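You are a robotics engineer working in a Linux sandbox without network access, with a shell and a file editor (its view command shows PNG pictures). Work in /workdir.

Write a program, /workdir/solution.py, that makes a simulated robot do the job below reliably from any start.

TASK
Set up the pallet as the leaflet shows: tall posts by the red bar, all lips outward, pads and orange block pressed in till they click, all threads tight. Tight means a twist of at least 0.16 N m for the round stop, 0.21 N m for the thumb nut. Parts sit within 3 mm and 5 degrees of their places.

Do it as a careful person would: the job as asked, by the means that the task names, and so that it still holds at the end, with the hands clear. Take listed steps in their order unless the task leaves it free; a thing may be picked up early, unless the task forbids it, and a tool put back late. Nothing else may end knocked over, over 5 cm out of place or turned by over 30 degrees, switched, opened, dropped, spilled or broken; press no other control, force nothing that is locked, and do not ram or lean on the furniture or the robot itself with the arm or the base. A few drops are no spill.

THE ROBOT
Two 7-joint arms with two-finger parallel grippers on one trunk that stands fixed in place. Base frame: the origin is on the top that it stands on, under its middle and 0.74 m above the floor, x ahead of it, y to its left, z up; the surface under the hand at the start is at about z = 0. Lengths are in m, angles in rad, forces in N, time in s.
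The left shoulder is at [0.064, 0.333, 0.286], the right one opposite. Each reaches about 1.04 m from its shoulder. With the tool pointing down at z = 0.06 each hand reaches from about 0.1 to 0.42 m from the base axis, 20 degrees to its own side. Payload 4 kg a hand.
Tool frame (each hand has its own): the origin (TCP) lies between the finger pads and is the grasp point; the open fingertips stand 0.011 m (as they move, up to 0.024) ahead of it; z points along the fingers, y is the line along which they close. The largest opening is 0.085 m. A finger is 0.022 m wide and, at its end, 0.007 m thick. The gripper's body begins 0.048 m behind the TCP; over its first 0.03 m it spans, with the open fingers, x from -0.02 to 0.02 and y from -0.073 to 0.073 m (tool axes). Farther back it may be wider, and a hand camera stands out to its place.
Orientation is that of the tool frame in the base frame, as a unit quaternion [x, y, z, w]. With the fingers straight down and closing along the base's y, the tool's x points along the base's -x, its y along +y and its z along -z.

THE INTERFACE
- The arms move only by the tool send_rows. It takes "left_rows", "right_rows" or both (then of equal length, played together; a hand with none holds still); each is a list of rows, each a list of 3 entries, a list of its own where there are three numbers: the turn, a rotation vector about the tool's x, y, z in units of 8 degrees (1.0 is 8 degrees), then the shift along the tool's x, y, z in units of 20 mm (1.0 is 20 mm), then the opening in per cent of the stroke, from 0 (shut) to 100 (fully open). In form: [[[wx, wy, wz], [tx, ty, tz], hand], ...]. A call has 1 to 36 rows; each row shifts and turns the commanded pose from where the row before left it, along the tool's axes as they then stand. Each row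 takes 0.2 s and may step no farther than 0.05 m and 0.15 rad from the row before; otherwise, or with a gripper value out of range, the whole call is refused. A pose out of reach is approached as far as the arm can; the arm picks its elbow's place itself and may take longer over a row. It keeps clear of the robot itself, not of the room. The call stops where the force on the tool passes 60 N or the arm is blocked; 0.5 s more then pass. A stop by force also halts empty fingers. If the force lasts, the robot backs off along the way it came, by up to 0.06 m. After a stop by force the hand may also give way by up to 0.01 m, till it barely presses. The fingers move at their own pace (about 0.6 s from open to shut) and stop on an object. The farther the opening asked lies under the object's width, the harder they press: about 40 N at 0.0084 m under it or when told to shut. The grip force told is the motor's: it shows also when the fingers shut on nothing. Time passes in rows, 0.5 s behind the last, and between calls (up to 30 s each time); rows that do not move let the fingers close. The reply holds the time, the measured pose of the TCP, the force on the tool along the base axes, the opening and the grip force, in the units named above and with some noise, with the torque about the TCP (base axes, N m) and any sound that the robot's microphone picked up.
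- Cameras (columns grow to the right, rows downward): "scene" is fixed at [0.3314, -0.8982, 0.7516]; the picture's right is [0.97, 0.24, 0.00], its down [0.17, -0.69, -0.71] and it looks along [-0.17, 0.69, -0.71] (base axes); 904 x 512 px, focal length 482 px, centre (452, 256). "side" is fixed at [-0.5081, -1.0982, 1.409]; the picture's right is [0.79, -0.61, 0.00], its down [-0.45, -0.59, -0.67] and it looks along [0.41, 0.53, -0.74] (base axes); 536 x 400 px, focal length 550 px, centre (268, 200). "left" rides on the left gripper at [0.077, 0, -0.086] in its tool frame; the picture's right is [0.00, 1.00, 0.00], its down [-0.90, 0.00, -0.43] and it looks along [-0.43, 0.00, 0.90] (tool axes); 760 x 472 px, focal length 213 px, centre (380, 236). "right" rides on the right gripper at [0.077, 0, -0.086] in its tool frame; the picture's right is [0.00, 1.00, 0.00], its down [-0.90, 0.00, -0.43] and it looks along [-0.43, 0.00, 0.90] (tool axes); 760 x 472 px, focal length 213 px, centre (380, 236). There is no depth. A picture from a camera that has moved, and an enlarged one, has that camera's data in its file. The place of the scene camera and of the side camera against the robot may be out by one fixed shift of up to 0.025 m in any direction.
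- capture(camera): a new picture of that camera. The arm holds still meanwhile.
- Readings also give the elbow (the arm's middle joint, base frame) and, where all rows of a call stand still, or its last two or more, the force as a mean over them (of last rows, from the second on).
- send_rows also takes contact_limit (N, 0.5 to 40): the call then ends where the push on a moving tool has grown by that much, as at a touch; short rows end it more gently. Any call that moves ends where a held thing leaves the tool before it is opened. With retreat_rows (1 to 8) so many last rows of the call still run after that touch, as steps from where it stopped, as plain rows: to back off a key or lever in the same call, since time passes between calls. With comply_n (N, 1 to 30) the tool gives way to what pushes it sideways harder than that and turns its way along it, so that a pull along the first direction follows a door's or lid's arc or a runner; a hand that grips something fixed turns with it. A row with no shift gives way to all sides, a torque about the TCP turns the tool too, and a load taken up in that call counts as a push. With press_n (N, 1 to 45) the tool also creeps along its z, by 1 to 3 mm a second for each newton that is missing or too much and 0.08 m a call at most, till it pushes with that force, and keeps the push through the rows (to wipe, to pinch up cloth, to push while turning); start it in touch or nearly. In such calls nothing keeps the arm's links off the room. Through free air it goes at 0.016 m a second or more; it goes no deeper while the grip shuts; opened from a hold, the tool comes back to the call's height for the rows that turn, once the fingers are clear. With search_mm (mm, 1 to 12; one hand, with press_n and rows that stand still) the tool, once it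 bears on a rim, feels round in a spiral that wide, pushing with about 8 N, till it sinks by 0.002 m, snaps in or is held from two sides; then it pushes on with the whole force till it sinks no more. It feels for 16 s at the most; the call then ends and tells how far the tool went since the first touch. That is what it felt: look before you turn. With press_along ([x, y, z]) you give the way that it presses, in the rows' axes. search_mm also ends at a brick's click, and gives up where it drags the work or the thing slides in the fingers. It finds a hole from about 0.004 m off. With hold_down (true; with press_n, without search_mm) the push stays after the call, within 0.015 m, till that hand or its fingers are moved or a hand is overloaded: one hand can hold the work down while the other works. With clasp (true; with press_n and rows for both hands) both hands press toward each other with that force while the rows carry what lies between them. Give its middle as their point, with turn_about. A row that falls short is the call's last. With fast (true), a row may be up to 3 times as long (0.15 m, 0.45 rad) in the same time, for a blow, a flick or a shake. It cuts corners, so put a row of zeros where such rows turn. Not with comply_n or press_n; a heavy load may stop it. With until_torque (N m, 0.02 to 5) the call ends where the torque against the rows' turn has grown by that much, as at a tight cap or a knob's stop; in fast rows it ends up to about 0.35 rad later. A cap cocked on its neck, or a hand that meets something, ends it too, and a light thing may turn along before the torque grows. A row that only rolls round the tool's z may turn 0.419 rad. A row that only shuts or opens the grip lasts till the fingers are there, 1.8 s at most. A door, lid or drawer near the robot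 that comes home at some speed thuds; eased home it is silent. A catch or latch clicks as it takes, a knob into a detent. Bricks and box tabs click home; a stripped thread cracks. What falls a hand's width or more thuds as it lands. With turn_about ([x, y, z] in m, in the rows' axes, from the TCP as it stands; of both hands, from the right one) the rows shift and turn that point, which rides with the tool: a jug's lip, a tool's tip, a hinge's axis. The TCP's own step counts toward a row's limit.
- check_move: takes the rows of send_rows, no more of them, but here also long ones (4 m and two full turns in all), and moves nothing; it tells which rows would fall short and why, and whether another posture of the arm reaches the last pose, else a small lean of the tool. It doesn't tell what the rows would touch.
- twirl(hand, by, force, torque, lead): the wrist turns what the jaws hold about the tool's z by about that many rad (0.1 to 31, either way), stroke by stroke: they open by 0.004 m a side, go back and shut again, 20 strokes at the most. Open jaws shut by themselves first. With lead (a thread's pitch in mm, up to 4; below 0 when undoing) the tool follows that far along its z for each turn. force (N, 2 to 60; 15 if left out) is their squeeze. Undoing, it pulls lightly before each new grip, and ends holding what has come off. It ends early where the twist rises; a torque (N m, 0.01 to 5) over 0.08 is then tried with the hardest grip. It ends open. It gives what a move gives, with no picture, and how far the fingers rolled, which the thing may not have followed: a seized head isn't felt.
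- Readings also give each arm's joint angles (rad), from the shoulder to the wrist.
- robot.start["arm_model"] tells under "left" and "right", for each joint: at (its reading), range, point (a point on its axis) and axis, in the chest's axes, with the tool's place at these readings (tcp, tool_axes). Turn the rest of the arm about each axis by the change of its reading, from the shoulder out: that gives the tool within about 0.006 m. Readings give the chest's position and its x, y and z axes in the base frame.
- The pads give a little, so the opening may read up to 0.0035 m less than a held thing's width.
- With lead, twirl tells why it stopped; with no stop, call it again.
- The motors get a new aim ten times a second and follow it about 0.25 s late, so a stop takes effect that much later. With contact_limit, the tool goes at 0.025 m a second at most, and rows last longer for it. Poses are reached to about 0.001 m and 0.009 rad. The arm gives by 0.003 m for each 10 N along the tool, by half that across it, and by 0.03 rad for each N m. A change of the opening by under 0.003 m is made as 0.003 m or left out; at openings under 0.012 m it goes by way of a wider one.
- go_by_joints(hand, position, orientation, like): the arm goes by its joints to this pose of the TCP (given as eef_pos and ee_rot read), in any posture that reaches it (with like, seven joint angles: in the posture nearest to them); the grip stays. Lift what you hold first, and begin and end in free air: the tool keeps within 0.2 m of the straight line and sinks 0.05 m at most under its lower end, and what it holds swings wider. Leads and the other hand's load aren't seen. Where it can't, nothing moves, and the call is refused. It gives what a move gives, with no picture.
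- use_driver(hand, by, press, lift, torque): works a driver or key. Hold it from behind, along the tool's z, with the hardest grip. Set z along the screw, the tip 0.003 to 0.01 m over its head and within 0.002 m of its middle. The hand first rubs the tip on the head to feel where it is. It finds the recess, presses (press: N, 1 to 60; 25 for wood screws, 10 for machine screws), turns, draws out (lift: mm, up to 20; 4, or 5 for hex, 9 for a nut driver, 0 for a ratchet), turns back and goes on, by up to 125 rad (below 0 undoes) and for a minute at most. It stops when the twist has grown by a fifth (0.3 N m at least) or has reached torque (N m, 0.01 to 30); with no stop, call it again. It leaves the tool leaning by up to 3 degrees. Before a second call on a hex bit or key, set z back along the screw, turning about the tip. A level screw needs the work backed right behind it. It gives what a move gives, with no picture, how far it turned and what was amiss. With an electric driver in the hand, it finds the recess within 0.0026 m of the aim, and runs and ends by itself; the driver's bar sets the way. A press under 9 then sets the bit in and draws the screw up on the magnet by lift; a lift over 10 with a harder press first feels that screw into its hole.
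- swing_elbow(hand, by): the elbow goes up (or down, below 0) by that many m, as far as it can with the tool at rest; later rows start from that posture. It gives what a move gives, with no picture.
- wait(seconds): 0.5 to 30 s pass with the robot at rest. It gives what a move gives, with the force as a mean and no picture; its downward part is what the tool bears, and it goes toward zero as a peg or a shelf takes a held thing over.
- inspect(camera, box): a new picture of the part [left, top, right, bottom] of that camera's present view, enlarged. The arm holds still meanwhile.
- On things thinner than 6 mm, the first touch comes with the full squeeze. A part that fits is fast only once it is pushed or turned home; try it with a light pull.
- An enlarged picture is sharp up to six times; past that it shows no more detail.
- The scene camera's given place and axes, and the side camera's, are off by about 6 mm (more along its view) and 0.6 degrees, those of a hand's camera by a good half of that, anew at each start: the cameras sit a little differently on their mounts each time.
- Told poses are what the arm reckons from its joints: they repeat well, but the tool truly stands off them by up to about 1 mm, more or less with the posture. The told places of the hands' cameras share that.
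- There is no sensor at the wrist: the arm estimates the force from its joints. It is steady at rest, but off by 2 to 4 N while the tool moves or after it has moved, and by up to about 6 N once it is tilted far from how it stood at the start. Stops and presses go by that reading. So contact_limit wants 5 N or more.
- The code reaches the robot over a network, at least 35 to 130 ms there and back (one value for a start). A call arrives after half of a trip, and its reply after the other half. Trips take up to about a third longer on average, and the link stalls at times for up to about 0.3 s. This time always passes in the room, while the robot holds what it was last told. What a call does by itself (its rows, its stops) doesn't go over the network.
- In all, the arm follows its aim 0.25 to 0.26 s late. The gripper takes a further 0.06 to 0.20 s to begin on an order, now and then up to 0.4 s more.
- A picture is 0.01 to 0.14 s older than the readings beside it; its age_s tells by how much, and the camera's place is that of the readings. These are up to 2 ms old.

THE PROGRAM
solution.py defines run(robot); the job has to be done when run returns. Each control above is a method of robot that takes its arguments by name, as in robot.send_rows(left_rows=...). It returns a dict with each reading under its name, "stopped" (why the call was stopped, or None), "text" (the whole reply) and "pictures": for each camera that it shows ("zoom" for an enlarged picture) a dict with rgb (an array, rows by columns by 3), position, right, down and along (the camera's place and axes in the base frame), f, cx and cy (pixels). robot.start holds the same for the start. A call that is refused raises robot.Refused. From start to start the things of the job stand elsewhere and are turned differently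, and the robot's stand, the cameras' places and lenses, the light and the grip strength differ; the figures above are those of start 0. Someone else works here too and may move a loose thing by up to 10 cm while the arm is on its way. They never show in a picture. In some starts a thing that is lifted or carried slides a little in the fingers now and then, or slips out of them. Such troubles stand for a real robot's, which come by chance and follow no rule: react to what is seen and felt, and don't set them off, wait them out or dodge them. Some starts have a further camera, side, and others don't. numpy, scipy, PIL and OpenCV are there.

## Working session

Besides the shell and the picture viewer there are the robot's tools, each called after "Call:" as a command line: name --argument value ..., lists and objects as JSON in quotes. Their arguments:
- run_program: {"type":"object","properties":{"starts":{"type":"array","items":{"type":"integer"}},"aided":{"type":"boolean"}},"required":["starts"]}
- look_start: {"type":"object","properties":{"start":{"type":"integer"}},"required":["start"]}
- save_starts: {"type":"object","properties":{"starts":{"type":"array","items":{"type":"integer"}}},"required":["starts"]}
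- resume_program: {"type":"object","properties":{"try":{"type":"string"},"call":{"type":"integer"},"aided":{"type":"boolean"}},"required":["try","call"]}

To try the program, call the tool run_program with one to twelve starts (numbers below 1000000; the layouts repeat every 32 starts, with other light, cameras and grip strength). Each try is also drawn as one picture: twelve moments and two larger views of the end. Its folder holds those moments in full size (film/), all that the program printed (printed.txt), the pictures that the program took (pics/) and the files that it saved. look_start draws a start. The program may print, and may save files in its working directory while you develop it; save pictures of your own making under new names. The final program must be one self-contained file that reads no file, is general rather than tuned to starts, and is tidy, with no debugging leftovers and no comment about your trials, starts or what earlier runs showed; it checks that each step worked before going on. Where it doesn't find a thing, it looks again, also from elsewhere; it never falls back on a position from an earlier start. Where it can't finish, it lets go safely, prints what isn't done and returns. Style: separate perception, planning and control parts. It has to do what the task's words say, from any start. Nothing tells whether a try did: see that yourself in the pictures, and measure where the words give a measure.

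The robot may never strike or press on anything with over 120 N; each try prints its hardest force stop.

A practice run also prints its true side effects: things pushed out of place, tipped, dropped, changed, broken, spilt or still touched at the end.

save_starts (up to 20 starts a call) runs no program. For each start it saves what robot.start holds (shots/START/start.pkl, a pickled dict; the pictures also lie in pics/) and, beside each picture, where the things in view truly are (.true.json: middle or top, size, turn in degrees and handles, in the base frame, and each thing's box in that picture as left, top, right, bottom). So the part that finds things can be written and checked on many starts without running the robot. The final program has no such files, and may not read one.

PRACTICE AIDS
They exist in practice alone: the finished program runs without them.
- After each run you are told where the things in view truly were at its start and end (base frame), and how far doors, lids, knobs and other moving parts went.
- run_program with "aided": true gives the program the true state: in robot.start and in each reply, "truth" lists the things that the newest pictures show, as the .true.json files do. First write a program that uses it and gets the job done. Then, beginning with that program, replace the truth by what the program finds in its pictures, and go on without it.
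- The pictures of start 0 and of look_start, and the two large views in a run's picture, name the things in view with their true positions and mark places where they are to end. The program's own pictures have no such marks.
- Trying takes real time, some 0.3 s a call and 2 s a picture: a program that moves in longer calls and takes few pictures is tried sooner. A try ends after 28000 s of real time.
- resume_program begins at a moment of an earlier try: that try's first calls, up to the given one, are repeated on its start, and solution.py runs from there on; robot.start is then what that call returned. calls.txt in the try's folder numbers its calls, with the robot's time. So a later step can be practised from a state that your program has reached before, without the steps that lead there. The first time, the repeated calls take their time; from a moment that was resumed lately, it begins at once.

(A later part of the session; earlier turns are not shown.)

```bash
cd /workdir && cat src/00_base.py src/10_shapes.py src/11_parts.py src/40_space.py src/41_stance.py; cat tools/dev.py tools/plan.py exp/dbg.py exp/full.py tools/build.py
```

```text
import contextlib
import functools
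import itertools
from dataclasses import dataclass, field, replace

import cv2
import numpy as np
from scipy.spatial import ConvexHull, cKDTree
from scipy.spatial.transform import Rotation

MM = 1e-3
X, Y, Z = np.eye(3)
SIDES = ("left", "right")


# =============================================================================
# Geometry
# =============================================================================

def unit(v):
    v = np.asarray(v, float)
    return v / np.maximum(np.linalg.norm(v, axis=-1, keepdims=True), 1e-12)


def rot(vector):
    return Rotation.from_rotvec(vector).as_matrix()


def pose(position=(0, 0, 0), axes=np.eye(3)):
    """A rigid transform (or a stack of them) as a 4 x 4 matrix."""
    position, axes = np.asarray(position, float), np.asarray(axes, float)
    T = np.zeros(np.broadcast_shapes(position.shape[:-1], axes.shape[:-2]) + (4, 4))
    T[..., :3, :3], T[..., :3, 3], T[..., 3, 3] = axes, position, 1
    return T


def turn(axis, angle):
    return pose(axes=rot(np.multiply.outer(angle, axis)))


def inverse(T):
    axes = np.swapaxes(T[..., :3, :3], -1, -2)
    return pose(-(axes @ T[..., :3, 3:])[..., 0], axes)


def apply(T, points):
    return points @ np.swapaxes(T[..., :3, :3], -1, -2) + T[..., None, :3, 3]


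def shifted(T, by):
    return pose(by) @ T


def angle_between(A, B):
    trace = np.einsum("...ij,...ij->...", A[..., :3, :3], B[..., :3, :3])
    return np.arccos(np.clip((trace - 1) / 2, -1, 1))


def between(A, B, share):
    """The poses on the straight way from A to B."""
    share = np.asarray(share, float)[..., None]
    return pose(A[:3, 3] + share * (B - A)[:3, 3],
                A[:3, :3] @ rot(share * Rotation.from_matrix(A[:3, :3].T @ B[:3, :3]).as_rotvec()))


def circle(count):
    return np.arange(count) * 2 * np.pi / count


def ramp(values, zero, one):
    return np.clip((values - zero) / (one - zero), 0, 1)


def frame(z, y):
    """Axes with the given z, and with y as near to the given one as can be."""
    z = unit(z)
    x = unit(np.cross(y, z))
    return np.stack(np.broadcast_arrays(x, np.cross(z, x), z), -1)


class Solids:
    """Boxes and cylinders (along their z), for distances and lines of sight."""

    def __init__(self, poses=(), halves=(), rounds=()):
        self.poses = np.array(poses, float).reshape(-1, 4, 4)
        self.halves = np.array(halves, float).reshape(-1, 3)
        self.rounds = np.array(rounds, bool)

    def __len__(self):
        return len(self.halves)

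    def __add__(self, other):
        return Solids(np.concatenate([self.poses, other.poses]), np.concatenate([self.halves, other.halves]),
                      np.concatenate([self.rounds, other.rounds]))

    def __getitem__(self, which):
        return Solids(self.poses[which], self.halves[which], self.rounds[which])

    def moved(self, T):
        return Solids(T @ self.poses, self.halves, self.rounds)

    def grown(self, by):
        return Solids(self.poses, self.halves + by, self.rounds)

    def _local(self, points):
        """Points (n, 3) in the frame of each solid, as (3, solids, n)."""
        back = inverse(self.poses).transpose(1, 0, 2)[:3].astype(np.float32)
        return (back[..., :3].reshape(-1, 3) @ points.T.astype(np.float32)).reshape(3, len(self), -1) + back[..., 3:]

    def distances(self, points):
        """Signed distance from each solid (rows) to each point (columns)."""
        x, y, z = np.abs(self._local(points))
        x[self.rounds] = np.hypot(x[self.rounds], y[self.rounds])
        y[self.rounds] = 0
        for values, half in zip((x, y, z), self.halves.T.astype(np.float32)):
            values -= half[:, None]
        inner = np.minimum(np.maximum(np.maximum(x, y), z), 0)
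        return np.sqrt(np.maximum(x, 0) ** 2 + np.maximum(y, 0) ** 2 + np.maximum(z, 0) ** 2) + inner

    def distance(self, points, far=0.06):
        """Signed distance from each point to the nearest solid, counted up to far."""
        flat = points.reshape(-1, 3)
        result = np.full(len(flat), far)
        for k in range(0, len(flat), 8000):
            chunk = flat[k:k + 8000]
            low, high = chunk.min(0) - far, chunk.max(0) + far
            close = self[((self.poses[:, :3, 3] + self.extents > low) & (self.poses[:, :3, 3] - self.extents < high)).all(1)]
            if len(close):
                result[k:k + 8000] = np.minimum(close.distances(chunk).min(0), far)
        return result.reshape(points.shape[:-1])

    def extents(self):
        return (np.abs(self.poses[:, :3, :3]) @ self.halves[..., None])[..., 0]

    def near(self, centre, radius):
        return self[self.distances(np.reshape(centre, (-1, 3))).min(1) < radius] if len(self) else self

    def hide(self, points, eye):
        """Which of the points cannot be seen from the eye."""
        if not len(self) or not len(points):
            return np.zeros(len(points), bool)
        if len(points) > 4000:
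            return np.concatenate([self.hide(half, eye) for half in np.array_split(points, 2)])
        start = self._local(points)
        way = self._local(eye[None]) - start + np.float32(1e-9)
        half = self.halves.T[..., None].astype(np.float32)
        a, b = (-half - start) / way, (half - start) / way
        enter, leave = np.minimum(a, b).max(0), np.maximum(a, b).min(0)
        square = way[0] ** 2 + way[1] ** 2
        middle = -(start[0] * way[0] + start[1] * way[1]) / square
        chord = np.sqrt(np.maximum(middle ** 2 - (start[0] ** 2 + start[1] ** 2 - half[0] ** 2) / square, 0))
        enter = np.where(self.rounds[:, None], np.maximum(enter, middle - chord), enter)
        leave = np.where(self.rounds[:, None], np.minimum(leave, middle + chord), leave)
        return (np.maximum(enter, 0) < np.minimum(leave, 1)).any(0)

    def corners(self):
        """For each solid, points whose hull it is."""
        return [apply(T, half * np.concatenate([ring(1, z, 16) if is_round else rectangle(2, 2, z) for z in (-1, 1)]))
                for T, half, is_round in zip(self.poses, self.halves, self.rounds)]

    def skin(self, spacing):
        """Points spread over the surfaces."""
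        points = []
        for T, half, is_round in zip(self.poses, self.halves, self.rounds):
            steps = [np.linspace(-1, 1, int(np.ceil(2 * h / spacing)) + 1) for h in half]
            cube = np.stack(np.meshgrid(*steps), -1).reshape(-1, 3)
            cube = cube[np.abs(cube).max(1) > 0.999]
            if is_round:
                cube[:, :2] = unit(cube[:, :2]) * np.abs(cube[:, :2]).max(1, keepdims=True)
            points.append(apply(T, cube * half))
        points = np.concatenate(points)
        return points[self.distance(points) > -MM]


def joined(solids):
    return sum(solids, Solids())


def box(low, high, scale=MM):
    low, high = np.array(low) * scale, np.array(high) * scale
    return Solids([pose((low + high) / 2)], [np.abs(high - low) / 2], [False])


def beam(a, b, across, half_width, half_depth, is_round=False, scale=MM):
    """A box from a to b whose width lies across."""
    a, b = np.array(a) * scale, np.array(b) * scale
    return Solids([pose((a + b) / 2, frame(b - a, across))],
                  [[half_depth * scale, half_width * scale, np.linalg.norm(b - a) / 2]], [is_round])


def rod(a, b, radius, scale=MM):
    return beam(a, b, np.eye(3)[np.abs(np.subtract(b, a)).argmin()], radius, radius, True, scale)


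def ring(radius, z, count=32, at=(0, 0)):
    angle = circle(count)
    return np.stack([at[0] + radius * np.cos(angle), at[1] + radius * np.sin(angle), np.full(count, float(z))], 1)


def rectangle(length, width, z, at=(0, 0), corner=0):
    """Corners in anticlockwise order, rounded off if asked."""
    points = []
    for k, sign in enumerate(np.array([(1, 1), (-1, 1), (-1, -1), (1, -1)])):
        for angle in (k + np.linspace(0, 1, 5 if corner else 1)) * np.pi / 2:
            xy = at + sign * (np.array([length, width]) / 2 - corner) + corner * np.array([np.cos(angle), np.sin(angle)])
            points.append([*xy, z])
    return np.array(points, float)


# =============================================================================
# What the things look like (drawn in mm)
# =============================================================================

SMOOTH, CREASE, RIM = 0, 1, 2


def loft(*rings):
    """The edges of a skin over anticlockwise rings: ends, the two faces' normals and the sort."""
    here = np.array(rings, float)
    ahead = np.roll(here, -1, 1)
    sides = unit(np.cross(ahead[1:] - here[:-1], here[1:] - ahead[:-1]))
    cap = np.broadcast_to(unit(np.cross(here[0], ahead[0]).sum(0)), (1,) + here.shape[1:])
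    faces = np.concatenate([-cap, sides, cap])
    edges = np.concatenate([np.concatenate([here, ahead, faces[:-1], faces[1:]], 2).reshape(-1, 12),
                            np.concatenate([here[:-1], here[1:], np.roll(sides, 1, 1), sides], 2).reshape(-1, 12)])
    bend = (edges[:, 6:9] * edges[:, 9:12]).sum(1)
    return np.column_stack([edges, np.where(bend < 0.6, CREASE, SMOOTH)])


def lathe(*profile, at=(0, 0)):
    return loft(*[ring(radius, z, at=at) for radius, z in profile])


def rim(loop):
    """The edge of a hole or a dark mark that is seen with its loop running anticlockwise."""
    ahead = np.roll(loop, -1, 0)
    normal = np.broadcast_to(unit(np.cross(loop, ahead).sum(0)), loop.shape)
    return np.column_stack([loop, ahead, normal, normal, np.full(len(loop), RIM)])


def groove(radius, z):
    """The lower edge of a dark line round a cylinder."""
    loop = ring(radius, z)
    ahead = np.roll(loop, -1, 0)
    normal = unit((loop + ahead) * (1, 1, 0))
    return np.column_stack([loop, ahead, normal, normal, np.full(len(loop), RIM)])


class Shape:
    """A thing's colour, its solids, and points along its edges."""

    def __init__(self, colour, solids, edges, spacing=1.5, folds=1, flips=False, unseen=Solids()):
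        """folds: how often it looks the same in a turn about z (0: always); flips: also upside down."""
        self.colour, self.solids, self.folds, self.flips = colour, solids, folds, flips
        self.bulk = solids + unseen
        edges = np.concatenate(edges)
        length = np.linalg.norm(edges[:, 3:6] - edges[:, :3], axis=1)
        counts = np.maximum(np.round(length / spacing), 1).astype(int)
        share = np.concatenate([(np.arange(n) + 0.5) / n for n in counts])[:, None]
        self.corners = edges[ConvexHull(edges[:, :3]).vertices, :3] * MM
        self.stretch = np.repeat(length / counts / spacing, counts)
        edges = np.repeat(edges, counts, 0)
        self.points = (edges[:, :3] * (1 - share) + edges[:, 3:6] * share) * MM
        self.tangents = unit(edges[:, 3:6] - edges[:, :3])
        self.faces = edges[:, 6:12].reshape(-1, 2, 3)
        self.sorts = edges[:, 12].astype(int)
        self.outward = np.where(self.sorts[:, None] == RIM, np.cross(self.faces[:, 0], self.tangents),
                                unit(self.faces.sum(1)))
        self.middle = (self.corners.min(0) + self.corners.max(0)) / 2
        self.radius = np.linalg.norm(self.corners - self.middle, axis=1).max()

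    def twins(self, count=24):
        """The turns that leave the shape as it is."""
        count = self.folds or count
        turns = turn(Z, circle(count))
        return np.concatenate([turns, turns @ turn(X, np.pi)]) if self.flips else turns

    def twin_near(self, T, other):
        """The same placing of the shape as T, with its axes as near as can be to those of the other."""
        twins = T @ self.twins(360)
        return twins[angle_between(twins, other).argmin()]

    def difference(self, T, other):
        """How far apart two placings are, and by what angle."""
        return (np.linalg.norm(apply(T, self.middle[None]) - apply(other, self.middle[None])),
                angle_between(T @ self.twins(72), other).min())


def deck_shape():
    angle = np.linspace(-np.pi / 2, np.pi / 2, 13)
    outline = np.vstack([np.column_stack([65 + 85 * np.cos(angle), 85 * np.sin(angle)]), [(-150, 85), (-150, -85)]])
    edges = [loft(*[np.column_stack([outline, np.full(len(outline), z)]) for z in (-14, 0)]),
             rim(rectangle(24.4, 10.4, 0, (-8, 0)))]
    edges += [rim(rectangle(20.4, 20.4, 0, (x, y))) for x in (-68, 52) for y in (-56, 56)]
    plate = box((-150, -85, -14), (65, 85, 0)) + rod((65, 0, -14), (65, 0, 0), 84.5)
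    studs = rod((-128, 28, 0), (-128, 28, 32), 3) + rod((-128, -28, 0), (-128, -28, 32), 3) + rod((112, 0, 0), (112, 0, 16), 4)
    return Shape("cream", plate, edges, 2.5, unseen=studs + box((-135, -70, -26), (100, 70, -10)))


def post_shape(height):
    profile = np.array([(-19, 0), (19, 0), (19, height + 20), (14, height + 20), (9, height + 13.5), (9, height),
                        (-19, height)])
    edges = [loft(*[np.column_stack([np.full(len(profile), x), profile]) for x in (-17, 17)]),
             loft(rectangle(16.6, 16.6, -12), rectangle(20, 20, -10.3), rectangle(20, 20, 0)),
             rim(ring(4.2, height, 16, (0, -3)))]
    solids = (box((-17, -19, 0), (17, 19, height)) + box((-17, 9, height - 2), (17, 19, height + 14))
              + box((-17, 14, height), (17, 19, height + 20)) + box((-9.5, -9.5, -12), (9.5, 9.5, 2)))
    return Shape("cream", solids, edges)


def pad_shape():
    edges = [lathe((3, -8), (4, -7), (4, 0), (9, 0), (9, 9), (8, 10))]
    return Shape("blue", rod((0, 0, 0), (0, 0, 10), 9) + rod((0, 0, -8), (0, 0, 2), 4), edges, 1, folds=0)


def block_shape():
    edges = [loft(rectangle(38, 22, 0, corner=0.5), rectangle(40, 24, 1, corner=1.5),
                  rectangle(40, 24, 11, corner=1.5), rectangle(38, 22, 12, corner=0.5)),
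             loft(rectangle(24, 10, -8), rectangle(24, 10, 0)), rim(ring(6.6, 12, 24))]
    return Shape("orange", box((-20, -12, 0), (20, 12, 12)) + box((-12, -5, -8), (12, 5, 2)), edges, folds=2)


def bar_shape():
    edges = [loft(rectangle(24, 100, -10, corner=4), rectangle(24, 100, 10, corner=4))]
    edges += [rim(ring(3.6, 10 * up, 16, (0, y))[::up]) for up in (1, -1) for y in (28, -28)]
    return Shape("red", box((-12, -49.5, -10), (12, 49.5, 10)), edges, folds=2, flips=True)


def stop_shape():
    edges = [lathe((17.5, 0), (17.5, 57.7), (15.2, 60)), rim(ring(4.3, 0, 16)[::-1]), rim(ring(5, 60, 16)),
             groove(17.5, 17.3)]
    return Shape("cream", rod((0, 0, 0), (0, 0, 60), 17.5), edges, folds=0)


def nut_shape():
    lobes = 13 + 0.9 * np.cos(np.arange(48) * np.pi / 3)
    edges = [loft(ring(lobes, 4, 48), ring(lobes, 17, 48)), lathe((8, 0), (8, 4)),
             rim(ring(3.3, 17, 16)), rim(ring(3.3, 0, 16)[::-1])]
    return Shape("black", rod((0, 0, 4), (0, 0, 17), 13.2) + rod((0, 0, 0), (0, 0, 6), 8), edges, folds=8)


def tray_shape(length, width, height):
    edges = [loft(rectangle(length, width, 0, corner=8), rectangle(length, width, height, corner=8))]
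    return Shape("slate", box((-length / 2, -width / 2, 0), (length / 2, width / 2, height)), edges, 3,
< truncated lines 346-432 >
...standing

    def hand_room(self, tools, points, floor=True):
        """For each tool pose, how far the points that ride with the tool keep from the obstacles."""
        obstacles = self.obstacles if floor else self.standing
        rooms = [obstacles.distance(apply(tools[k:k + 400].astype(np.float32), points.astype(np.float32)), 0.03).min(1)
                 for k in range(0, len(tools), 400)]
        return np.concatenate(rooms) if rooms else np.zeros(0)

    def arm_room(self, q):
        """For each posture, how far the links keep from the obstacles, and the hand from the upper arm."""
        joints, tool = self.kinematics.joints(q)
        chain = np.concatenate([joints[:, [1, 3, 5]], tool[:, None, :3, 3]], 1)
        link, share = BALLS[:, 0].astype(int), BALLS[:, 1, None]
        balls = chain[:, link] * (1 - share) + chain[:, link + 1] * share
        room = (self.obstacles.distance(balls, 0.12) - BALLS[:, 2]).min(1)
        corners = apply(tool, rectangle(0.15, 0.14, -0.08, (0.02, 0))) - chain[:, :1]
        corners = np.concatenate([corners, tool[:, None, :3, 3] - chain[:, :1]], 1)
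        upper = (chain[:, 1] - chain[:, 0])[:, None]
        along = np.clip((corners * upper).sum(2) / (upper ** 2).sum(2), 0, 1)[..., None]
        return np.minimum(room, np.linalg.norm(corners - along * upper, axis=2).min(1) - 0.06)

    def strain(self, q, room):
        """The cost of postures that come near the joints' ends or the obstacles."""
        play = self.kinematics.play(q)
        return np.where((play > 0.05) & (room > 0.012), 1.5 * ramp(play, 0.3, 0) ** 2 + 2 * ramp(room, 0.05, 0.01), np.inf)

    def postures(self, tools, exact=True, swivels=SWIVELS):
        """The best posture for each tool pose, and its cost (infinite where there is none)."""
        best, costs = np.zeros((len(tools), 7)), np.full(len(tools), np.inf)
        wrist = tools[:, :3, 3] - self.kinematics.hand * tools[:, :3, 2]
        span = np.linalg.norm(wrist - self.kinematics.shoulder, axis=1)
        within = (span > 0.24) & (span < 0.735)
        for swivel in swivels:
            todo = np.flatnonzero(within & (costs > 0.3 + 0.6 * abs(swivel)))
            q = self.kinematics.guess(tools[todo], swivel)
            ok = self.kinematics.play(q) > (0 if exact else 0.1)
            todo, q = todo[ok], q[ok]
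            if exact and len(todo):
                q, ok = self.kinematics.follow(q, tools[todo], 4)
                todo, q = todo[ok], q[ok]
            if len(todo):
                cost = self.strain(q, self.arm_room(q)) + 0.6 * abs(swivel)
                better = cost < costs[todo]
                best[todo[better]], costs[todo[better]] = q[better], cost[better]
        return best, costs

    def glide(self, q, tools):
        """Follows the tool through poses as rows would: the postures reached, as far as they are sound."""
        reached = []
        for tool in tools:
            (q,), (ok,) = self.kinematics.follow(q[None], tool[None])
            if not ok or self.arm_room(q[None])[0] < 0.008:
                break
            reached.append(q)
        return reached

    def path(self, goal, points, rng, laden=False):
        """Postures that lead clear of everything from the arm's own to the goal, or None.

        A laden hand also keeps over the bench.
        """
        def room_at(q):
            tools = self.kinematics.forward(q)
            inside = (BENCH - np.abs(apply(inverse(self.bench), tools[:, :3, 3])[:, :2])).min(1)
            return np.min([self.arm_room(q), self.hand_room(tools, points), inside / 3 + (not laden)], 0)

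        def free(a, b):
            q = np.linspace(a, b, int(np.abs(b - a).max() / 0.03) + 2)
            away = np.abs(q[:, None] - ends).max(2)
            return (room_at(q) > np.minimum((at_ends - 2 * MM + 0.04 * away).min(1), 0.022)).all()

        ends = np.array([self.arm.q, goal])
        tools, at_ends = self.kinematics.forward(ends), room_at(ends)
        if free(*ends):
            return [goal]
        for height in (0.05, 0.12, 0.2):
            raised, ok = self.kinematics.follow(ends, shifted(tools, height * Z), 8)
            way = [ends[0], *raised[ok], goal]
            if all(free(a, b) for a, b in zip(way, way[1:])):
                return self._shortened(way, free)
        trees = [[(end, None)] for end in ends]
        low, high = self.kinematics.limits.T + [[0.1], [-0.1]]
        for k in range(1500):
            aim = np.clip(ends[0] + rng.random() * (goal - ends[0]) + rng.normal(0, 0.3 + k / 800, 7), low, high)
            first = self._grow(trees[k % 2], aim, free, 1)
            second = self._grow(trees[1 - k % 2], first[0], free, 20)
            if second[0] is first[0]:
                halves = [self._branch(node) for node in ((first, second) if k % 2 == 0 else (second, first))]
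                return self._shortened(halves[0][::-1] + halves[1][1:], free)
        return None

    @staticmethod
    def _grow(tree, aim, free, steps):
        node = min(tree, key=lambda item: np.abs(item[0] - aim).sum())
        for _ in range(steps):
            far = np.abs(aim - node[0]).max()
            q = aim if far < 0.5 else node[0] + (aim - node[0]) * 0.5 / far
            if node[0] is aim or not free(node[0], q):
                break
            node = (q, node)
            tree.append(node)
        return node

    @staticmethod
    def _branch(node):
        postures = []
        while node:
            postures.append(node[0])
            node = node[1]
        return postures

    @staticmethod
    def _shortened(way, free):
        kept, k = [], 0
        while k < len(way) - 1:
            k = next((j for j in range(len(way) - 1, k + 1, -1) if free(way[k], way[j])), k + 1)
            kept.append(way[k])
        return kept


def stances(scene, arm, targets, earlier, distance, rng, variety=0.0, without=()):
    """Postures, with their worth, from which the hand's camera adds most to what earlier views show of the targets."""
    def sharpness(eye):
        return np.minimum(1.15 * distance / np.linalg.norm(targets - eye, axis=1), 1) ** 2

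    screens = scene.screens(*without)
    known = [(view, view.sees(targets) * ~screens.hide(targets, view.eye) * sharpness(view.eye)) for view in earlier]
    need = np.prod([1 - 0.7 * seen for _, seen in known] + [np.ones(len(targets))], 0) + 1e-6
    count = 1500
    aims = targets[rng.choice(len(targets), count, p=need / need.sum())]
    lean = rng.uniform(0, 0.9, (count, 1)) * unit(rng.normal(size=(count, 3)) * (1, 1, 0))
    axes = rot(lean) @ rot(rng.uniform(-np.pi, np.pi, (count, 1)) * Z) @ np.diag([-1., 1, -1])
    tools = pose(aims - axes @ (CAMERA[:3, 3] + distance * unit((-0.25, 0, 1))), axes)
    space = scene.space(arm, parked=True)
    tools = tools[(np.abs(apply(inverse(scene.bench), tools[:, :3, 3])[:, :2]) < BENCH + 0.03).all(1)]
    tools = tools[space.hand_room(tools, hand_skin(85, 0.02)) > 0.025]
    postures, costs = space.postures(tools, swivels=SWIVELS[:3])
    costs += 0.25 * np.abs(postures - arm.q).max(1)
    screens += scene.trunk + joined(other.parked().links() for other in scene.arms if other is not arm)
    own_hand, rated = hand(arm.gap)[:-3], []
    for k in np.flatnonzero(costs < 2.2)[:200]:
        camera = tools[k] @ CAMERA
        eye, local = camera[:3, 3], apply(inverse(camera), targets)
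        gain = (np.abs(local[:, :2]) < local[:, 2:] * (1.6, 1.0)).all(1) * sharpness(eye)
        gain *= ~(screens + own_hand.moved(tools[k]) + replace(arm, q=postures[k]).links()[:2]).hide(targets, eye)
        for view, seen in known:
            apart = np.linalg.norm(unit(targets - eye) - unit(targets - view.eye), axis=1)
            gain *= 1 - seen * (0.5 + 0.4 * ramp(apart, 0.7, 0))
            gain *= 1 - variety * ramp(angle_between(camera, view.pose), 2, 0)
        rated.append((gain.sum() * np.exp(-0.3 * costs[k]), k))
    return [(worth, arm, postures[k]) for worth, k in sorted(rated, reverse=True)[:5] if worth > 0]
import glob,os,sys,pickle,time
sys.path.insert(0,'/workdir/tools')
from mont import mont
for _f in sorted(glob.glob('/workdir/src/*.py')): exec(compile(open(_f).read(),_f,'exec'))
np.set_printoptions(precision=3,suppress=True,linewidth=170)
def overlay(shape,T,view,reach=1*MM,img=None,crop=False):
    im=view.rgb.copy() if img is None else img
    e=find_edges(shape,T,view,reach)
    px=view.project(apply(T,e.points))[0]
    for p,w,o in zip(px,e.weights,e.misfit(T)[0]):
        c=(0,255,0) if w>0.1 and abs(o)<0.5*MM else (255,255,0) if w>0.1 else (255,0,255)
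        cv2.circle(im,tuple(np.round(p*16).astype(int).tolist()),12,c,-1,cv2.LINE_AA,4)
    return im
def wire(im,view,solids,col=(255,0,0)):
    for c in solids.corners():
        px,d=view.project(c)
        if (d>0.01).all(): cv2.polylines(im,[cv2.convexHull(np.round(px*8).astype(np.int32))],True,col,1,cv2.LINE_AA,3)
    return im
def start(s): return pickle.load(open(f'/workdir/shots/{s}/start.pkl','rb'))
def eul(T): return f"{(T[:3,3]*1e3).round(1)}{Rotation.from_matrix(T[:3,:3]).as_euler('xyz',degrees=True).round(1)}"
def log(*a): print(*a)
def load(run,fresh=True):
    """views of a recorded run, and a Scene"""
    d=pickle.load(open(glob.glob(f'/workdir/runs/{run}/rec.pkl')[0],'rb')); st=d['start']
    arms=[Arm(h,Kinematics(st['arm_model'][h],np.array(st['chest position']))) for h in SIDES]
    mounts={}; views=[]
    for k,r in enumerate(d['rec']):
        p=dict(r['pic']); p['rgb']=cv2.imdecode(p['rgb'],1)
        m=mounts.setdefault(r['camera'],Mount())
        if not fresh: m.error=r['mount']
        v=View(p,m,Solids(*r['screens'])); v.camera=r['camera']; v.number=k; v.time=r['time']; v.arms=r['arms']; views.append(v)
    for a,(q,t,g) in zip(arms,d['rec'][-1]['arms']): a.q,a.tool,a.gap=q,t,g
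    return views,Scene(arms),d
def things_of(d): return [Thing(k,(SHAPES[k] if k in SHAPES else LARGE[k][0]),T,s) for k,T,s in d['things']]
def crop(im,view,T,shape,size=300,m=1.25):
    c,dep=view.project(apply(T,shape.middle[None])); r=shape.radius*m*view.f/dep[0]
    M=np.array([[size/2/r,0,size/2-c[0,0]*size/2/r],[0,size/2/r,size/2-c[0,1]*size/2/r]])
    out=cv2.warpAffine(im,M,(size,size),flags=cv2.INTER_CUBIC); return out,M
def show(shape,T,view,size=300,gain=1.0,dots=True):
    out,M=crop(np.clip(view.rgb*gain,0,255).astype(np.uint8),view,T,shape,size)
    if dots:
        e=find_edges(shape,T,view,1*MM); px=view.project(apply(T,e.points))[0]@M[:,:2].T+M[:,2]
        for p,w,o in zip(px,e.weights,e.misfit(T)[0]):
            cv2.circle(out,tuple(np.round(p*16).astype(int).tolist()),14,(0,255,0) if w>0.1 and abs(o)<0.5*MM else (255,255,0) if w>0.1 else (255,0,255),-1,cv2.LINE_AA,4)
    return out
exec(open('/workdir/tools/rec.py').read().split("if __name__")[0])
def log(*a): print('     ',*a)
def scene_of(run):
    f=f'runs/{run}/scene.pkl'
    views,sc,d=load(run,False); sc.bench=d['bench']; sc.doubt=0.01; sc.unexplored=0
    if not os.path.exists(f):
        L=[(t.kind,t.pose,1) for t in things_of(d) if t.kind in LARGE]
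        for t,kind,sp,s2 in spots_of(run):
            if len(sp.views)>=2: th=recognise(sp,[kind],s2); L.append((kind,th.pose,th.score))
        pickle.dump(L,open(f,'wb'))
    sc.things=things_of(dict(things=pickle.load(open(f,'rb')))); sc.deck.pose[2,3]=0.026; sc.bench[2,3]=0
    return sc
def steps(sc):
    deck=sc.deck
    yield 'block',deck,pose((-0.008,0,0)); yield 'bar',deck,pose((-0.128,0,0.01))
    for y in (1,-1): yield 'nut',deck,pose((-0.128,y*0.028,0.02))
    yield 'stop',deck,pose((0.112,0,0))
    for k,x in (('tall post',-0.068),('short post',0.052)):
        for y in (1,-1): yield k,deck,pose((x,y*0.056,0),rot((1-y)*np.pi/2*Z))
    for p in sc.of_kind('tall post')+sc.of_kind('short post'): yield 'pad',p,pose((0,-0.003,p.shape.corners[:,2].max()-0.02))
if __name__=='__main__':
  for k in KINDS: t0=time.time(); print(k,len(grasps_for(k).costs),round(time.time()-t0,1),end='; ')
  for run in sys.argv[1:]:
    _l=log; log=lambda *a:None; sc=scene_of(run); log=_l; print(run)
    for kind,base,seat in steps(sc):
        loose=[t for t in sc.of_kind(kind) if t.base is None]
        if not loose: continue
        th=loose[0]; S=base.pose@seat; print('  ',kind,eul(th.pose))
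        for n in range(5):
            t0=time.time(); r=Route(sc,th,S); leg=r.first_leg()
            if leg is None: print('      NO PLAN',round(time.time()-t0,1)); break
            reach,seated=r.second_leg(leg[0].arm,leg[1]); 
            if time.time()-t0>4: print('      slow',round(time.time()-t0,1))
            if seated: break
            th.pose=reach.tool@inverse(leg[1].poses[0]); th.pose[2,3]-=th.corners[:,2].min()
        th.pose=S; th.base=base
        if KINDS[kind].pitch: p=plan_turning(sc,th,S); print('      turn',p and (p[0].side,p[1],p[3]))
import resource,pickle,time,traceback,warnings
warnings.simplefilter("ignore")
np.set_printoptions(precision=3,suppress=True,linewidth=200)
LOGF=open('log.txt','w'); CLOCK=[0.0]; LAST=[None]; T0=time.time()
def log(*a):
    print(f'{CLOCK[0]:.0f}s/{time.time()-T0:.0f}',*a,file=LOGF,flush=True)
def eul(T): return f"{(T[:3,3]*1e3).round(1)}{Rotation.from_matrix(T[:3,:3]).as_euler('xyz',degrees=True).round(1)}"
_read0=Driver._read
def _read1(self,reply):
    CLOCK[0]=reply['time_s']; LAST[0]={k:v for k,v in reply.items() if k!='pictures'}; return _read0(self,reply)
Driver._read=_read1
REC=[]
_view0=Driver._view
def _view1(self,camera,picture):
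    v=_view0(self,camera,picture); v.number=len(REC)
    REC.append(dict(camera=camera,time=CLOCK[0],pic={k:(cv2.imencode('.jpg',x,[cv2.IMWRITE_JPEG_QUALITY,97,cv2.IMWRITE_JPEG_SAMPLING_FACTOR,cv2.IMWRITE_JPEG_SAMPLING_FACTOR_444])[1] if k=='rgb' else x) for k,x in picture.items()},
        screens=(v.screens.poses,v.screens.halves,v.screens.rounds),arms=[(a.q,a.tool,a.gap) for a in self.arms],mount=v.mount.error.copy()))
    return v
Driver._view=_view1
def dump(robot,**extra):
    pickle.dump(dict(rec=REC,start={k:v for k,v in robot.start.items() if k!='pictures'},**extra),open('rec.pkl','wb'))
_run0=run
JOB=[]
_init0=Job.__init__
def _init1(self,robot): _init0(self,robot); JOB.append(self)
Job.__init__=_init1
def run(robot):
    try: _run0(robot)
    except Exception: log(traceback.format_exc()); print('CRASH')
    finally:
        sc=JOB[0].scene; log('end',resource.getrusage(0).ru_maxrss//1024,'MB cpu',round(time.process_time())); dump(robot,things=[(t.kind,t.pose,t.score) for t in sc.things],bench=sc.bench)
"""build.py [exp.py [max_prefix]] : concatenates src/*.py (and an experiment) into solution.py"""
import sys,glob,os
top=sys.argv[2] if len(sys.argv)>2 else '99'
s=''.join(open(f).read() for f in sorted(glob.glob('/workdir/src/*.py')) if os.path.basename(f)[:2]<=top)
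if len(sys.argv)>1:
    for f in sys.argv[1].split(','): s+='\n\n'+open(f).read()
open('/workdir/solution.py','w').write(s)
compile(s,'solution.py','exec')
print(len(s.splitlines()),'lines')
```

```bash
cd /workdir && cat src/50_control.py src/51_survey.py
```

```text
# =============================================================================
# Control
# =============================================================================

class Trouble(Exception):
    """A step did not go as planned; place is where things may no longer be as the scene has them."""

    def __init__(self, what, place=None):
        super().__init__(what)
        self.place = place


class Driver:
    """Moves the arms, takes their pictures, and keeps their state up to date."""

    def __init__(self, robot):
        self.robot, self.rng = robot, np.random.default_rng(0)
        start = robot.start
        self.arms = [Arm(side, Kinematics(start["arm_model"][side], np.array(start["chest position"]))) for side in SIDES]
        self.scene = Scene(self.arms)
        self.asked = {arm: STROKE for arm in self.arms}
        self.mounts = {name: Mount() for name in start["pictures"]}
        self.heard, self.settled, self.working = "", True, None
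        self._read(start)
        self.first_views = {name: self._view(name, picture) for name, picture in start["pictures"].items()}

    def _read(self, reply):
        for arm in self.arms:
            arm.q = np.array(reply[f"{arm.side}_joint angles"])
            arm.tool = pose(reply[f"{arm.side}_eef_pos"], Rotation.from_quat(reply[f"{arm.side}_ee_rot"]).as_matrix())
            arm.gap = reply[f"{arm.side}_finger_gap"]
            arm.force = np.array(reply.get(f"{arm.side}_mean force", reply[f"{arm.side}_force"]))
        self.heard += str(reply.get("heard", ""))
        self.settled = False
        return reply.get("stopped")

    def _view(self, camera, picture):
        screens = self.scene.robot()
        return View(picture, self.mounts[camera], screens[screens.distances(np.array([picture["position"]]))[:, 0] > 0.008])

    def settle(self):
        if not self.settled:
            self._read(self.robot.wait(seconds=0.5))
            self.settled = True

    def pixels(self, arm, points):
        """Where points lie in the whole picture of a hand's camera."""
        lens = self.first_views[arm.side]
        local = apply(inverse(arm.tool @ CAMERA @ lens.mount.error), points)
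        return lens.centre + lens.f * local[:, :2] / np.maximum(local[:, 2:], 0.01)

    def zoom(self, arm, pixels, spare=8):
        """An enlarged picture that takes in those pixels."""
        self.settle()
        size = self.first_views[arm.side].size
        low, high = np.clip(pixels.min(0) - spare, 0, size), np.clip(pixels.max(0) + spare, 0, size)
        half = size / 2 * max(((high - low) / size).max(), 1 / 6)
        middle = np.clip((low + high) / 2, half, size - half)
        corners = np.round(np.concatenate([middle - half, middle + half])).astype(int).tolist()
        return self._view(arm.side, self.robot.inspect(camera=arm.side, box=corners)["pictures"]["zoom"])

    def picture(self, arm, points):
        self.settle()
        return self.zoom(arm, self.pixels(arm, points))

    def row(self, arm, step=np.eye(4)):
        return [(Rotation.from_matrix(step[:3, :3]).as_rotvec() / np.radians(8)).tolist(), (step[:3, 3] / 0.02).tolist(),
                float(np.clip(100 * self.asked[arm] / STROKE, 0, 100))]

    def rows(self, arm, start, end, speed):
        count = max(np.linalg.norm((end - start)[:3, 3]) / (0.2 * speed), angle_between(start, end) / 0.13)
        way = between(start, end, np.linspace(0, 1, int(count) + 2))
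        return [self.row(arm, step) for step in inverse(way[:-1]) @ way[1:]]

    def send(self, arm, rows, **options):
        """Plays the rows, and tells why they were stopped, if they were."""
        for k in range(0, len(rows), 36):
            stopped = self._read(self.robot.send_rows(**{f"{arm.side}_rows": rows[k:k + 36]}, **options))
            if stopped:
                return stopped
        return None

    def glide(self, arm, target, speed=0.1, **options):
        return self.send(arm, self.rows(arm, arm.tool, target, speed), **options)

    def aim(self, arm, target):
        """Takes up the last bit of the way to a pose."""
        for _ in range(2):
            if np.linalg.norm((target - arm.tool)[:3, 3]) > 0.3 * MM or angle_between(arm.tool, target) > 0.006:
                self.glide(arm, target, 0.03)

    def press(self, arm, force, rows=8, **options):
        """Presses straight down."""
        return self.send(arm, [self.row(arm)] * rows, press_n=force, press_along=(-arm.tool[2, :3]).tolist(), **options)

    def twirl(self, arm, **options):
        stopped = self._read(self.robot.twirl(hand=arm.side, **options))
        self.asked[arm] = arm.gap
        return stopped

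    def grip(self, arm, gap):
        self.asked[arm] = gap
        self.send(arm, [self.row(arm)])

    def travel(self, arm, goal, points=None, load=()):
        """Goes by the joints to a posture, round whatever is in the way."""
        points = hand_skin(round(arm.gap / MM), 0.012) if points is None else points
        target = arm.kinematics.forward(goal[None])[0]
        for attempt in range(5):
            way = self.scene.space(arm, *load).path(goal, points, self.rng, laden=bool(load) and not attempt)
            if way and all(self._hop(arm, posture) for posture in way):
                return
            log("off the way", way is None)
            if attempt and not way:
                break
            if np.linalg.norm((target - arm.tool)[:3, 3]) < 5 * MM and angle_between(target, arm.tool) < 0.03:
                return
        raise Trouble(f"no way for the {arm.side} arm")

    def _hop(self, arm, goal):
        """One straight move of the joints, halved till the tool keeps near its line; tells whether it got there."""
        tools = arm.kinematics.forward(np.linspace(arm.q, goal, 9))
        places = tools[:, :3, 3]
        if (np.linalg.norm(places - np.linspace(places[0], places[-1], 9), axis=1).max() > 0.08
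                or places[:, 2].min() < places[[0, -1], 2].min() - 0.02 or np.abs(goal - arm.q)[:6].max() > 1.5):
            return self._hop(arm, (arm.q + goal) / 2) and self._hop(arm, goal)
        log("from", arm.q.round(2), "to", goal.round(2))
        try:
            stopped = self._read(self.robot.go_by_joints(
                hand=arm.side, position=places[-1].tolist(), like=goal.tolist(),
                orientation=Rotation.from_matrix(tools[-1, :3, :3]).as_quat().tolist()))
        except self.robot.Refused:
            log("refused", arm.side, arm.q.round(2), goal.round(2), eul(arm.tool), eul(tools[-1]))
            stopped = self._trace(arm, goal)
        log("hop", arm.side, "dq", np.abs(arm.q - goal).max().round(2), "dp", (np.linalg.norm(arm.tool[:3, 3] - places[-1]) * 1e3).round(1), (arm.q - goal).round(1), stopped)
        if stopped:
            raise Trouble(f"the {arm.side} arm was stopped: {stopped}", arm.tool[:3, 3])
        return np.abs(arm.q - goal).max() < 0.35

    def _trace(self, arm, goal):
        """Leads the tool by rows along the way that a straight move of the joints would take."""
        way = arm.kinematics.forward(np.linspace(arm.q, goal, int(np.abs(goal - arm.q).sum() / 0.08) + 2))
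        return self.send(arm, [row for a, b in zip([arm.tool, *way[1:]], way[1:]) for row in self.rows(arm, a, b, 0.2)])

    def park(self, arm):
        """Takes an arm up and out of the way."""
        if np.abs(arm.q[:6] - PARKED).max() > 0.3:
            space, up = self.scene.space(arm), shifted(arm.tool, np.array([0, 0.03, 0.06])[:, None] * Z)
            room = space.hand_room(up, hand_skin(round(arm.gap / MM), 0.012))
            if arm.tool[2, 3] < 0.13 and len(space.glide(arm.q, up)) == 3 and room.min() >= min(room[0], 0.01):
                self.glide(arm, up[-1])
            self.travel(arm, arm.parked().q)

    def take_turn(self, arm):
        for other in self.arms:
            if other is not arm:
                self.park(other)
        self.working = arm

    def stand(self, arms, targets, earlier, distance, **options):
        """Takes the camera of one of the arms to where it sees the targets well, and tells which."""
        choices = [choice for arm in arms for choice in stances(self.scene, arm, targets, earlier, distance, self.rng, **options)]
        for _, arm, posture in sorted(choices, key=lambda choice: -choice[0] * (1.6 if choice[1] is self.working else 1)):
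            try:
                self.take_turn(arm)
                self.travel(arm, posture)
                self.settle()
                return arm
            except Trouble as trouble:
                log("stand", trouble)
        raise Trouble("no place to look from")


class Lookout:
    """Finds the things on the bench with the hands' cameras, and keeps the scene true."""

    def __init__(self, driver):
        self.driver, self.scene = driver, driver.scene

    def survey(self):
        """Finds the room, the large things and then every part."""
        driver, scene = self.driver, self.scene
        scene.bench = find_bench(list(driver.first_views.values()))
        for arm in driver.arms:
            driver.glide(arm, shifted(arm.tool, max(scene.unexplored + 0.05 - arm.tool[2, 3], 0) * Z))
        ground, views = scene.ground(0.05, 0.04), []
        for arm in driver.arms:
            self._overlook([arm], ground, views, 3)
        scene.bench, scene.doubt = fit(BENCH_TOP, scene.bench, views, (40, 25, 15, 8), LEVEL, doubt=2 * MM)[0], 0.01
        self._add_large(["leaflet"], views)
        self._add_large(["deck"], views)
        scene.unexplored = 0.1
        self._calibrate(views)
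        self._add_large(["pad board", "post holder"], views)
        self._complete(scene.ground(0.005, 0.01), views)

    def forget(self):
        """Drops all that a survey has found."""
        for arm in self.driver.arms:
            with contextlib.suppress(Trouble):
                self.driver.park(arm)
        self.scene.forget()
        for mount in self.driver.mounts.values():
            mount.error = np.eye(4)

    def _overlook(self, arms, ground, views, count, distance=0.5):
        """Adds views of the ground from some places, each in enlarged quarters."""
        for _ in range(count):
            arm = self.driver.stand(arms, ground, views, distance)
            size = self.driver.first_views[arm.side].size
            pixels = self.driver.pixels(arm, ground)
            pixels = pixels[((pixels > 0) & (pixels < size)).all(1)]
            quarters = (pixels > size / 2) @ (1, 2) * (np.ptp(pixels, axis=0) > 0.55 * size).any()
            views += [self.driver.zoom(arm, pixels[quarters == k], 25) for k in range(4) if (quarters == k).sum() > 4]

    def _add_large(self, kinds, views):
        for _ in range(4):
            while kinds:
                thing = max((find_large(kind, views, self.scene) for kind in kinds), key=lambda t: t.score * t.shape.radius)
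                log("large", thing.kind, round(thing.score, 2), eul(thing.pose))
                if thing.score < 0.36:
                    break
                self.scene.things.append(thing)
                kinds.remove(thing.kind)
            if not kinds:
                return
            self._overlook(self.driver.arms, thing.corners[::4] * (1, 1, 0), views, 1)
            self._overlook(self.driver.arms, self.scene.ground(0.05, 0.04), views, 1)
        raise Trouble(f"the {kinds[0]} was not found")

    def _calibrate(self, views):
        """Learns how each hand's camera sits, from the deck as it looks from several sides."""
        driver, deck = self.driver, self.scene.deck
        targets = apply(deck.pose, DECK.points[DECK.points[:, 2] > -MM][::12]) + MM * Z
        for arm in sorted(driver.arms, key=lambda arm: arm is not driver.working):
            close = []
            for _ in range(4):
                driver.stand([arm], targets, close, 0.26, variety=0.7)
                close.append(driver.picture(arm, deck.corners))
            deck.pose, score = fit(DECK, deck.pose, close, (9, 6, 4, 3, 2, 1.2, 0.8, 0.6), (0.02, 0.02, 0.7 * MM, 0.001, 0.001, 0.5),
                                   doubt=0.35 * MM, mount=driver.mounts[arm.side])
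            log("calibrated", eul(deck.pose), round(score, 2), (twist_between(np.eye(4), driver.mounts[arm.side].error) * 1e3).round(1))
            if score < 0.6:
                raise Trouble("the deck does not look as it should")
            deck.pose = pose((*deck.pose[:2, 3], DECK_TOP), frame(Z, deck.pose[:3, 1]))
            views += close

    def _complete(self, ground, views):
        """Finds the parts that are missing from the scene: on that ground, then anywhere."""
        scene = self.scene
        for attempt in range(7):
            spots = find_spots(scene.missing(), ground, views, scene, attempt)
            log("spots", [(s.colour, (s.place * 1e3).round().astype(int).tolist()) for s in spots])
            self._study(spots)
            views += [view for spot in spots for view in spot.views]
            self._identify([spot for spot in spots if len(spot.views) >= 2], max(SURE - 0.06 * attempt, 0.58))
            if not scene.missing():
                scene.unexplored = 0
                return
            if attempt:
                ground = scene.ground(0.005, 0.01)
            self._overlook(self.driver.arms, ground[::len(ground) // 300 + 1], views, 2, 0.4)
        raise Trouble(f"not found: {', '.join(scene.missing())}")

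    def _study(self, spots):
        """Takes close views of each spot from several sides."""
        for _ in range(4 + len(spots)):
            wanted = [spot for spot in spots if len(spot.views) < 3]
            if not wanted:
                break
            earlier = [view for spot in wanted for view in spot.views]
            arm = self.driver.stand(self.driver.arms, np.array([spot.place for spot in wanted]), earlier, 0.3)
            eye = (arm.tool @ CAMERA)[:3, 3]
            screens = self.scene.screens() + self.scene.robot()
            screens = screens[screens.distances(eye[None])[:, 0] > 0.008]
            for spot in spots:
                size = max(shape.radius for shape in SHAPES.values() if shape.colour == spot.colour)
                around = spot.place + np.concatenate([ring(size, 0, 8), [size * Z, 0 * Z]])
                pixels = self.driver.pixels(arm, around)
                if (len(spot.views) < 5 and np.linalg.norm(spot.place - eye) < 0.42 and screens.hide(around, eye).mean() < 0.35
                        and self.driver.first_views[arm.side].inside(pixels).mean() > 0.7):
                    spot.views.append(self.driver.zoom(arm, pixels))

    def _identify(self, spots, least):
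        """Adds the parts that lie at the spots to the scene, the surest first."""
        scene, found = self.scene, []
        for spot in spots:
            kinds = [kind for kind in dict.fromkeys(scene.missing()) if SHAPES[kind].colour == spot.colour]
            found.append(recognise(spot, kinds, scene))
            log("found", found[-1].kind, round(found[-1].score, 2), eul(found[-1].pose), [v.number for v in spot.views])
        for thing in sorted(found, key=by_score, reverse=True):
            if thing.score > least and thing.kind in scene.missing() and scene.bulk().distance(thing.middle[None])[0] > 0:
                scene.things.append(thing)

    def review(self, place):
        """Looks over the surroundings of a place, and finds again whatever has left its own."""
        driver, scene = self.driver, self.scene
        for arm in driver.arms:
            driver.park(arm)
        scene.unexplored = 0.1
        ground, views = scene.around(place, 0.22), []
        self._overlook(driver.arms, ground[::len(ground) // 200 + 1], views, 2, 0.38)
        for thing in [thing for thing in scene.things if thing.kind in LARGE]:
            if moved_large(thing, views, scene):
                self._find_again(thing, views)
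        for thing in [thing for thing in scene.things if thing.kind in KINDS and not thing.base]:
            if sum(gone(thing, view, scene) for view in views) > 0:
                log("gone", thing.kind)
                scene.things.remove(thing)
        self._complete(ground, views)

    def _find_again(self, thing, views):
        """Finds a large thing that has been moved, with what is mounted on it."""
        scene = self.scene
        load = [thing] + [other for other in scene.things if thing is scene.deck and other.base]
        scene.things[:] = [other for other in scene.things if other not in load]
        try:
            self._add_large([thing.kind], views)
            T = scene.things.pop().pose
        finally:
            scene.things += load
        scene.move(thing, T)

    def confirm(self, arm, thing):
        """From close by, checks that nothing has been moved, and finds a part's pose exactly."""
        driver, scene = self.driver, self.scene
        whole = driver.zoom(arm, np.array([(0, 0), driver.first_views[arm.side].size]))
        missed = [other for other in scene.things if other.kind in KINDS and not other.base and gone(other, whole, scene)]
        if missed:
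            self.lose(missed[0])
        view = driver.picture(arm, thing.corners)
        T, score = track(thing, view, scene, RESTING)
        log("confirm", thing.kind, round(score, 2), view.number, (twist_between(thing.pose, T) * 1e3).round(1))
        if score < 0.6:
            self.lose(thing)
        thing.pose = T

    def lose(self, thing):
        if thing.kind in KINDS and thing in self.scene.things:
            self.scene.things.remove(thing)
        raise Trouble(f"the {thing.kind} is not where it was", thing.middle)

    def locate(self, base, view):
        """The pose of the deck or of a post on it as that view shows it; the scene follows."""
        scene, deck = self.scene, self.scene.deck
        T, score = max((track(deck, view, scene, STANDING, reach=reach) for reach in (2, 6)), key=lambda found: found[1])
        log("locate deck", round(score, 2), view.number, (twist_between(deck.pose, T) * 1e3).round(1))
        if score < 0.5:
            self.lose(deck)
        scene.move(deck, T)
        seen = T
        if base is not deck:
            seen, score = track(base, view, scene, MOUNTED, reach=2)
            log("locate post", round(score, 2), (twist_between(base.pose, seen) * 1e3).round(1))
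        scene.move(deck, pose((*T[:2, 3], DECK_TOP), frame(Z, T[:3, 1])))
        return seen
```

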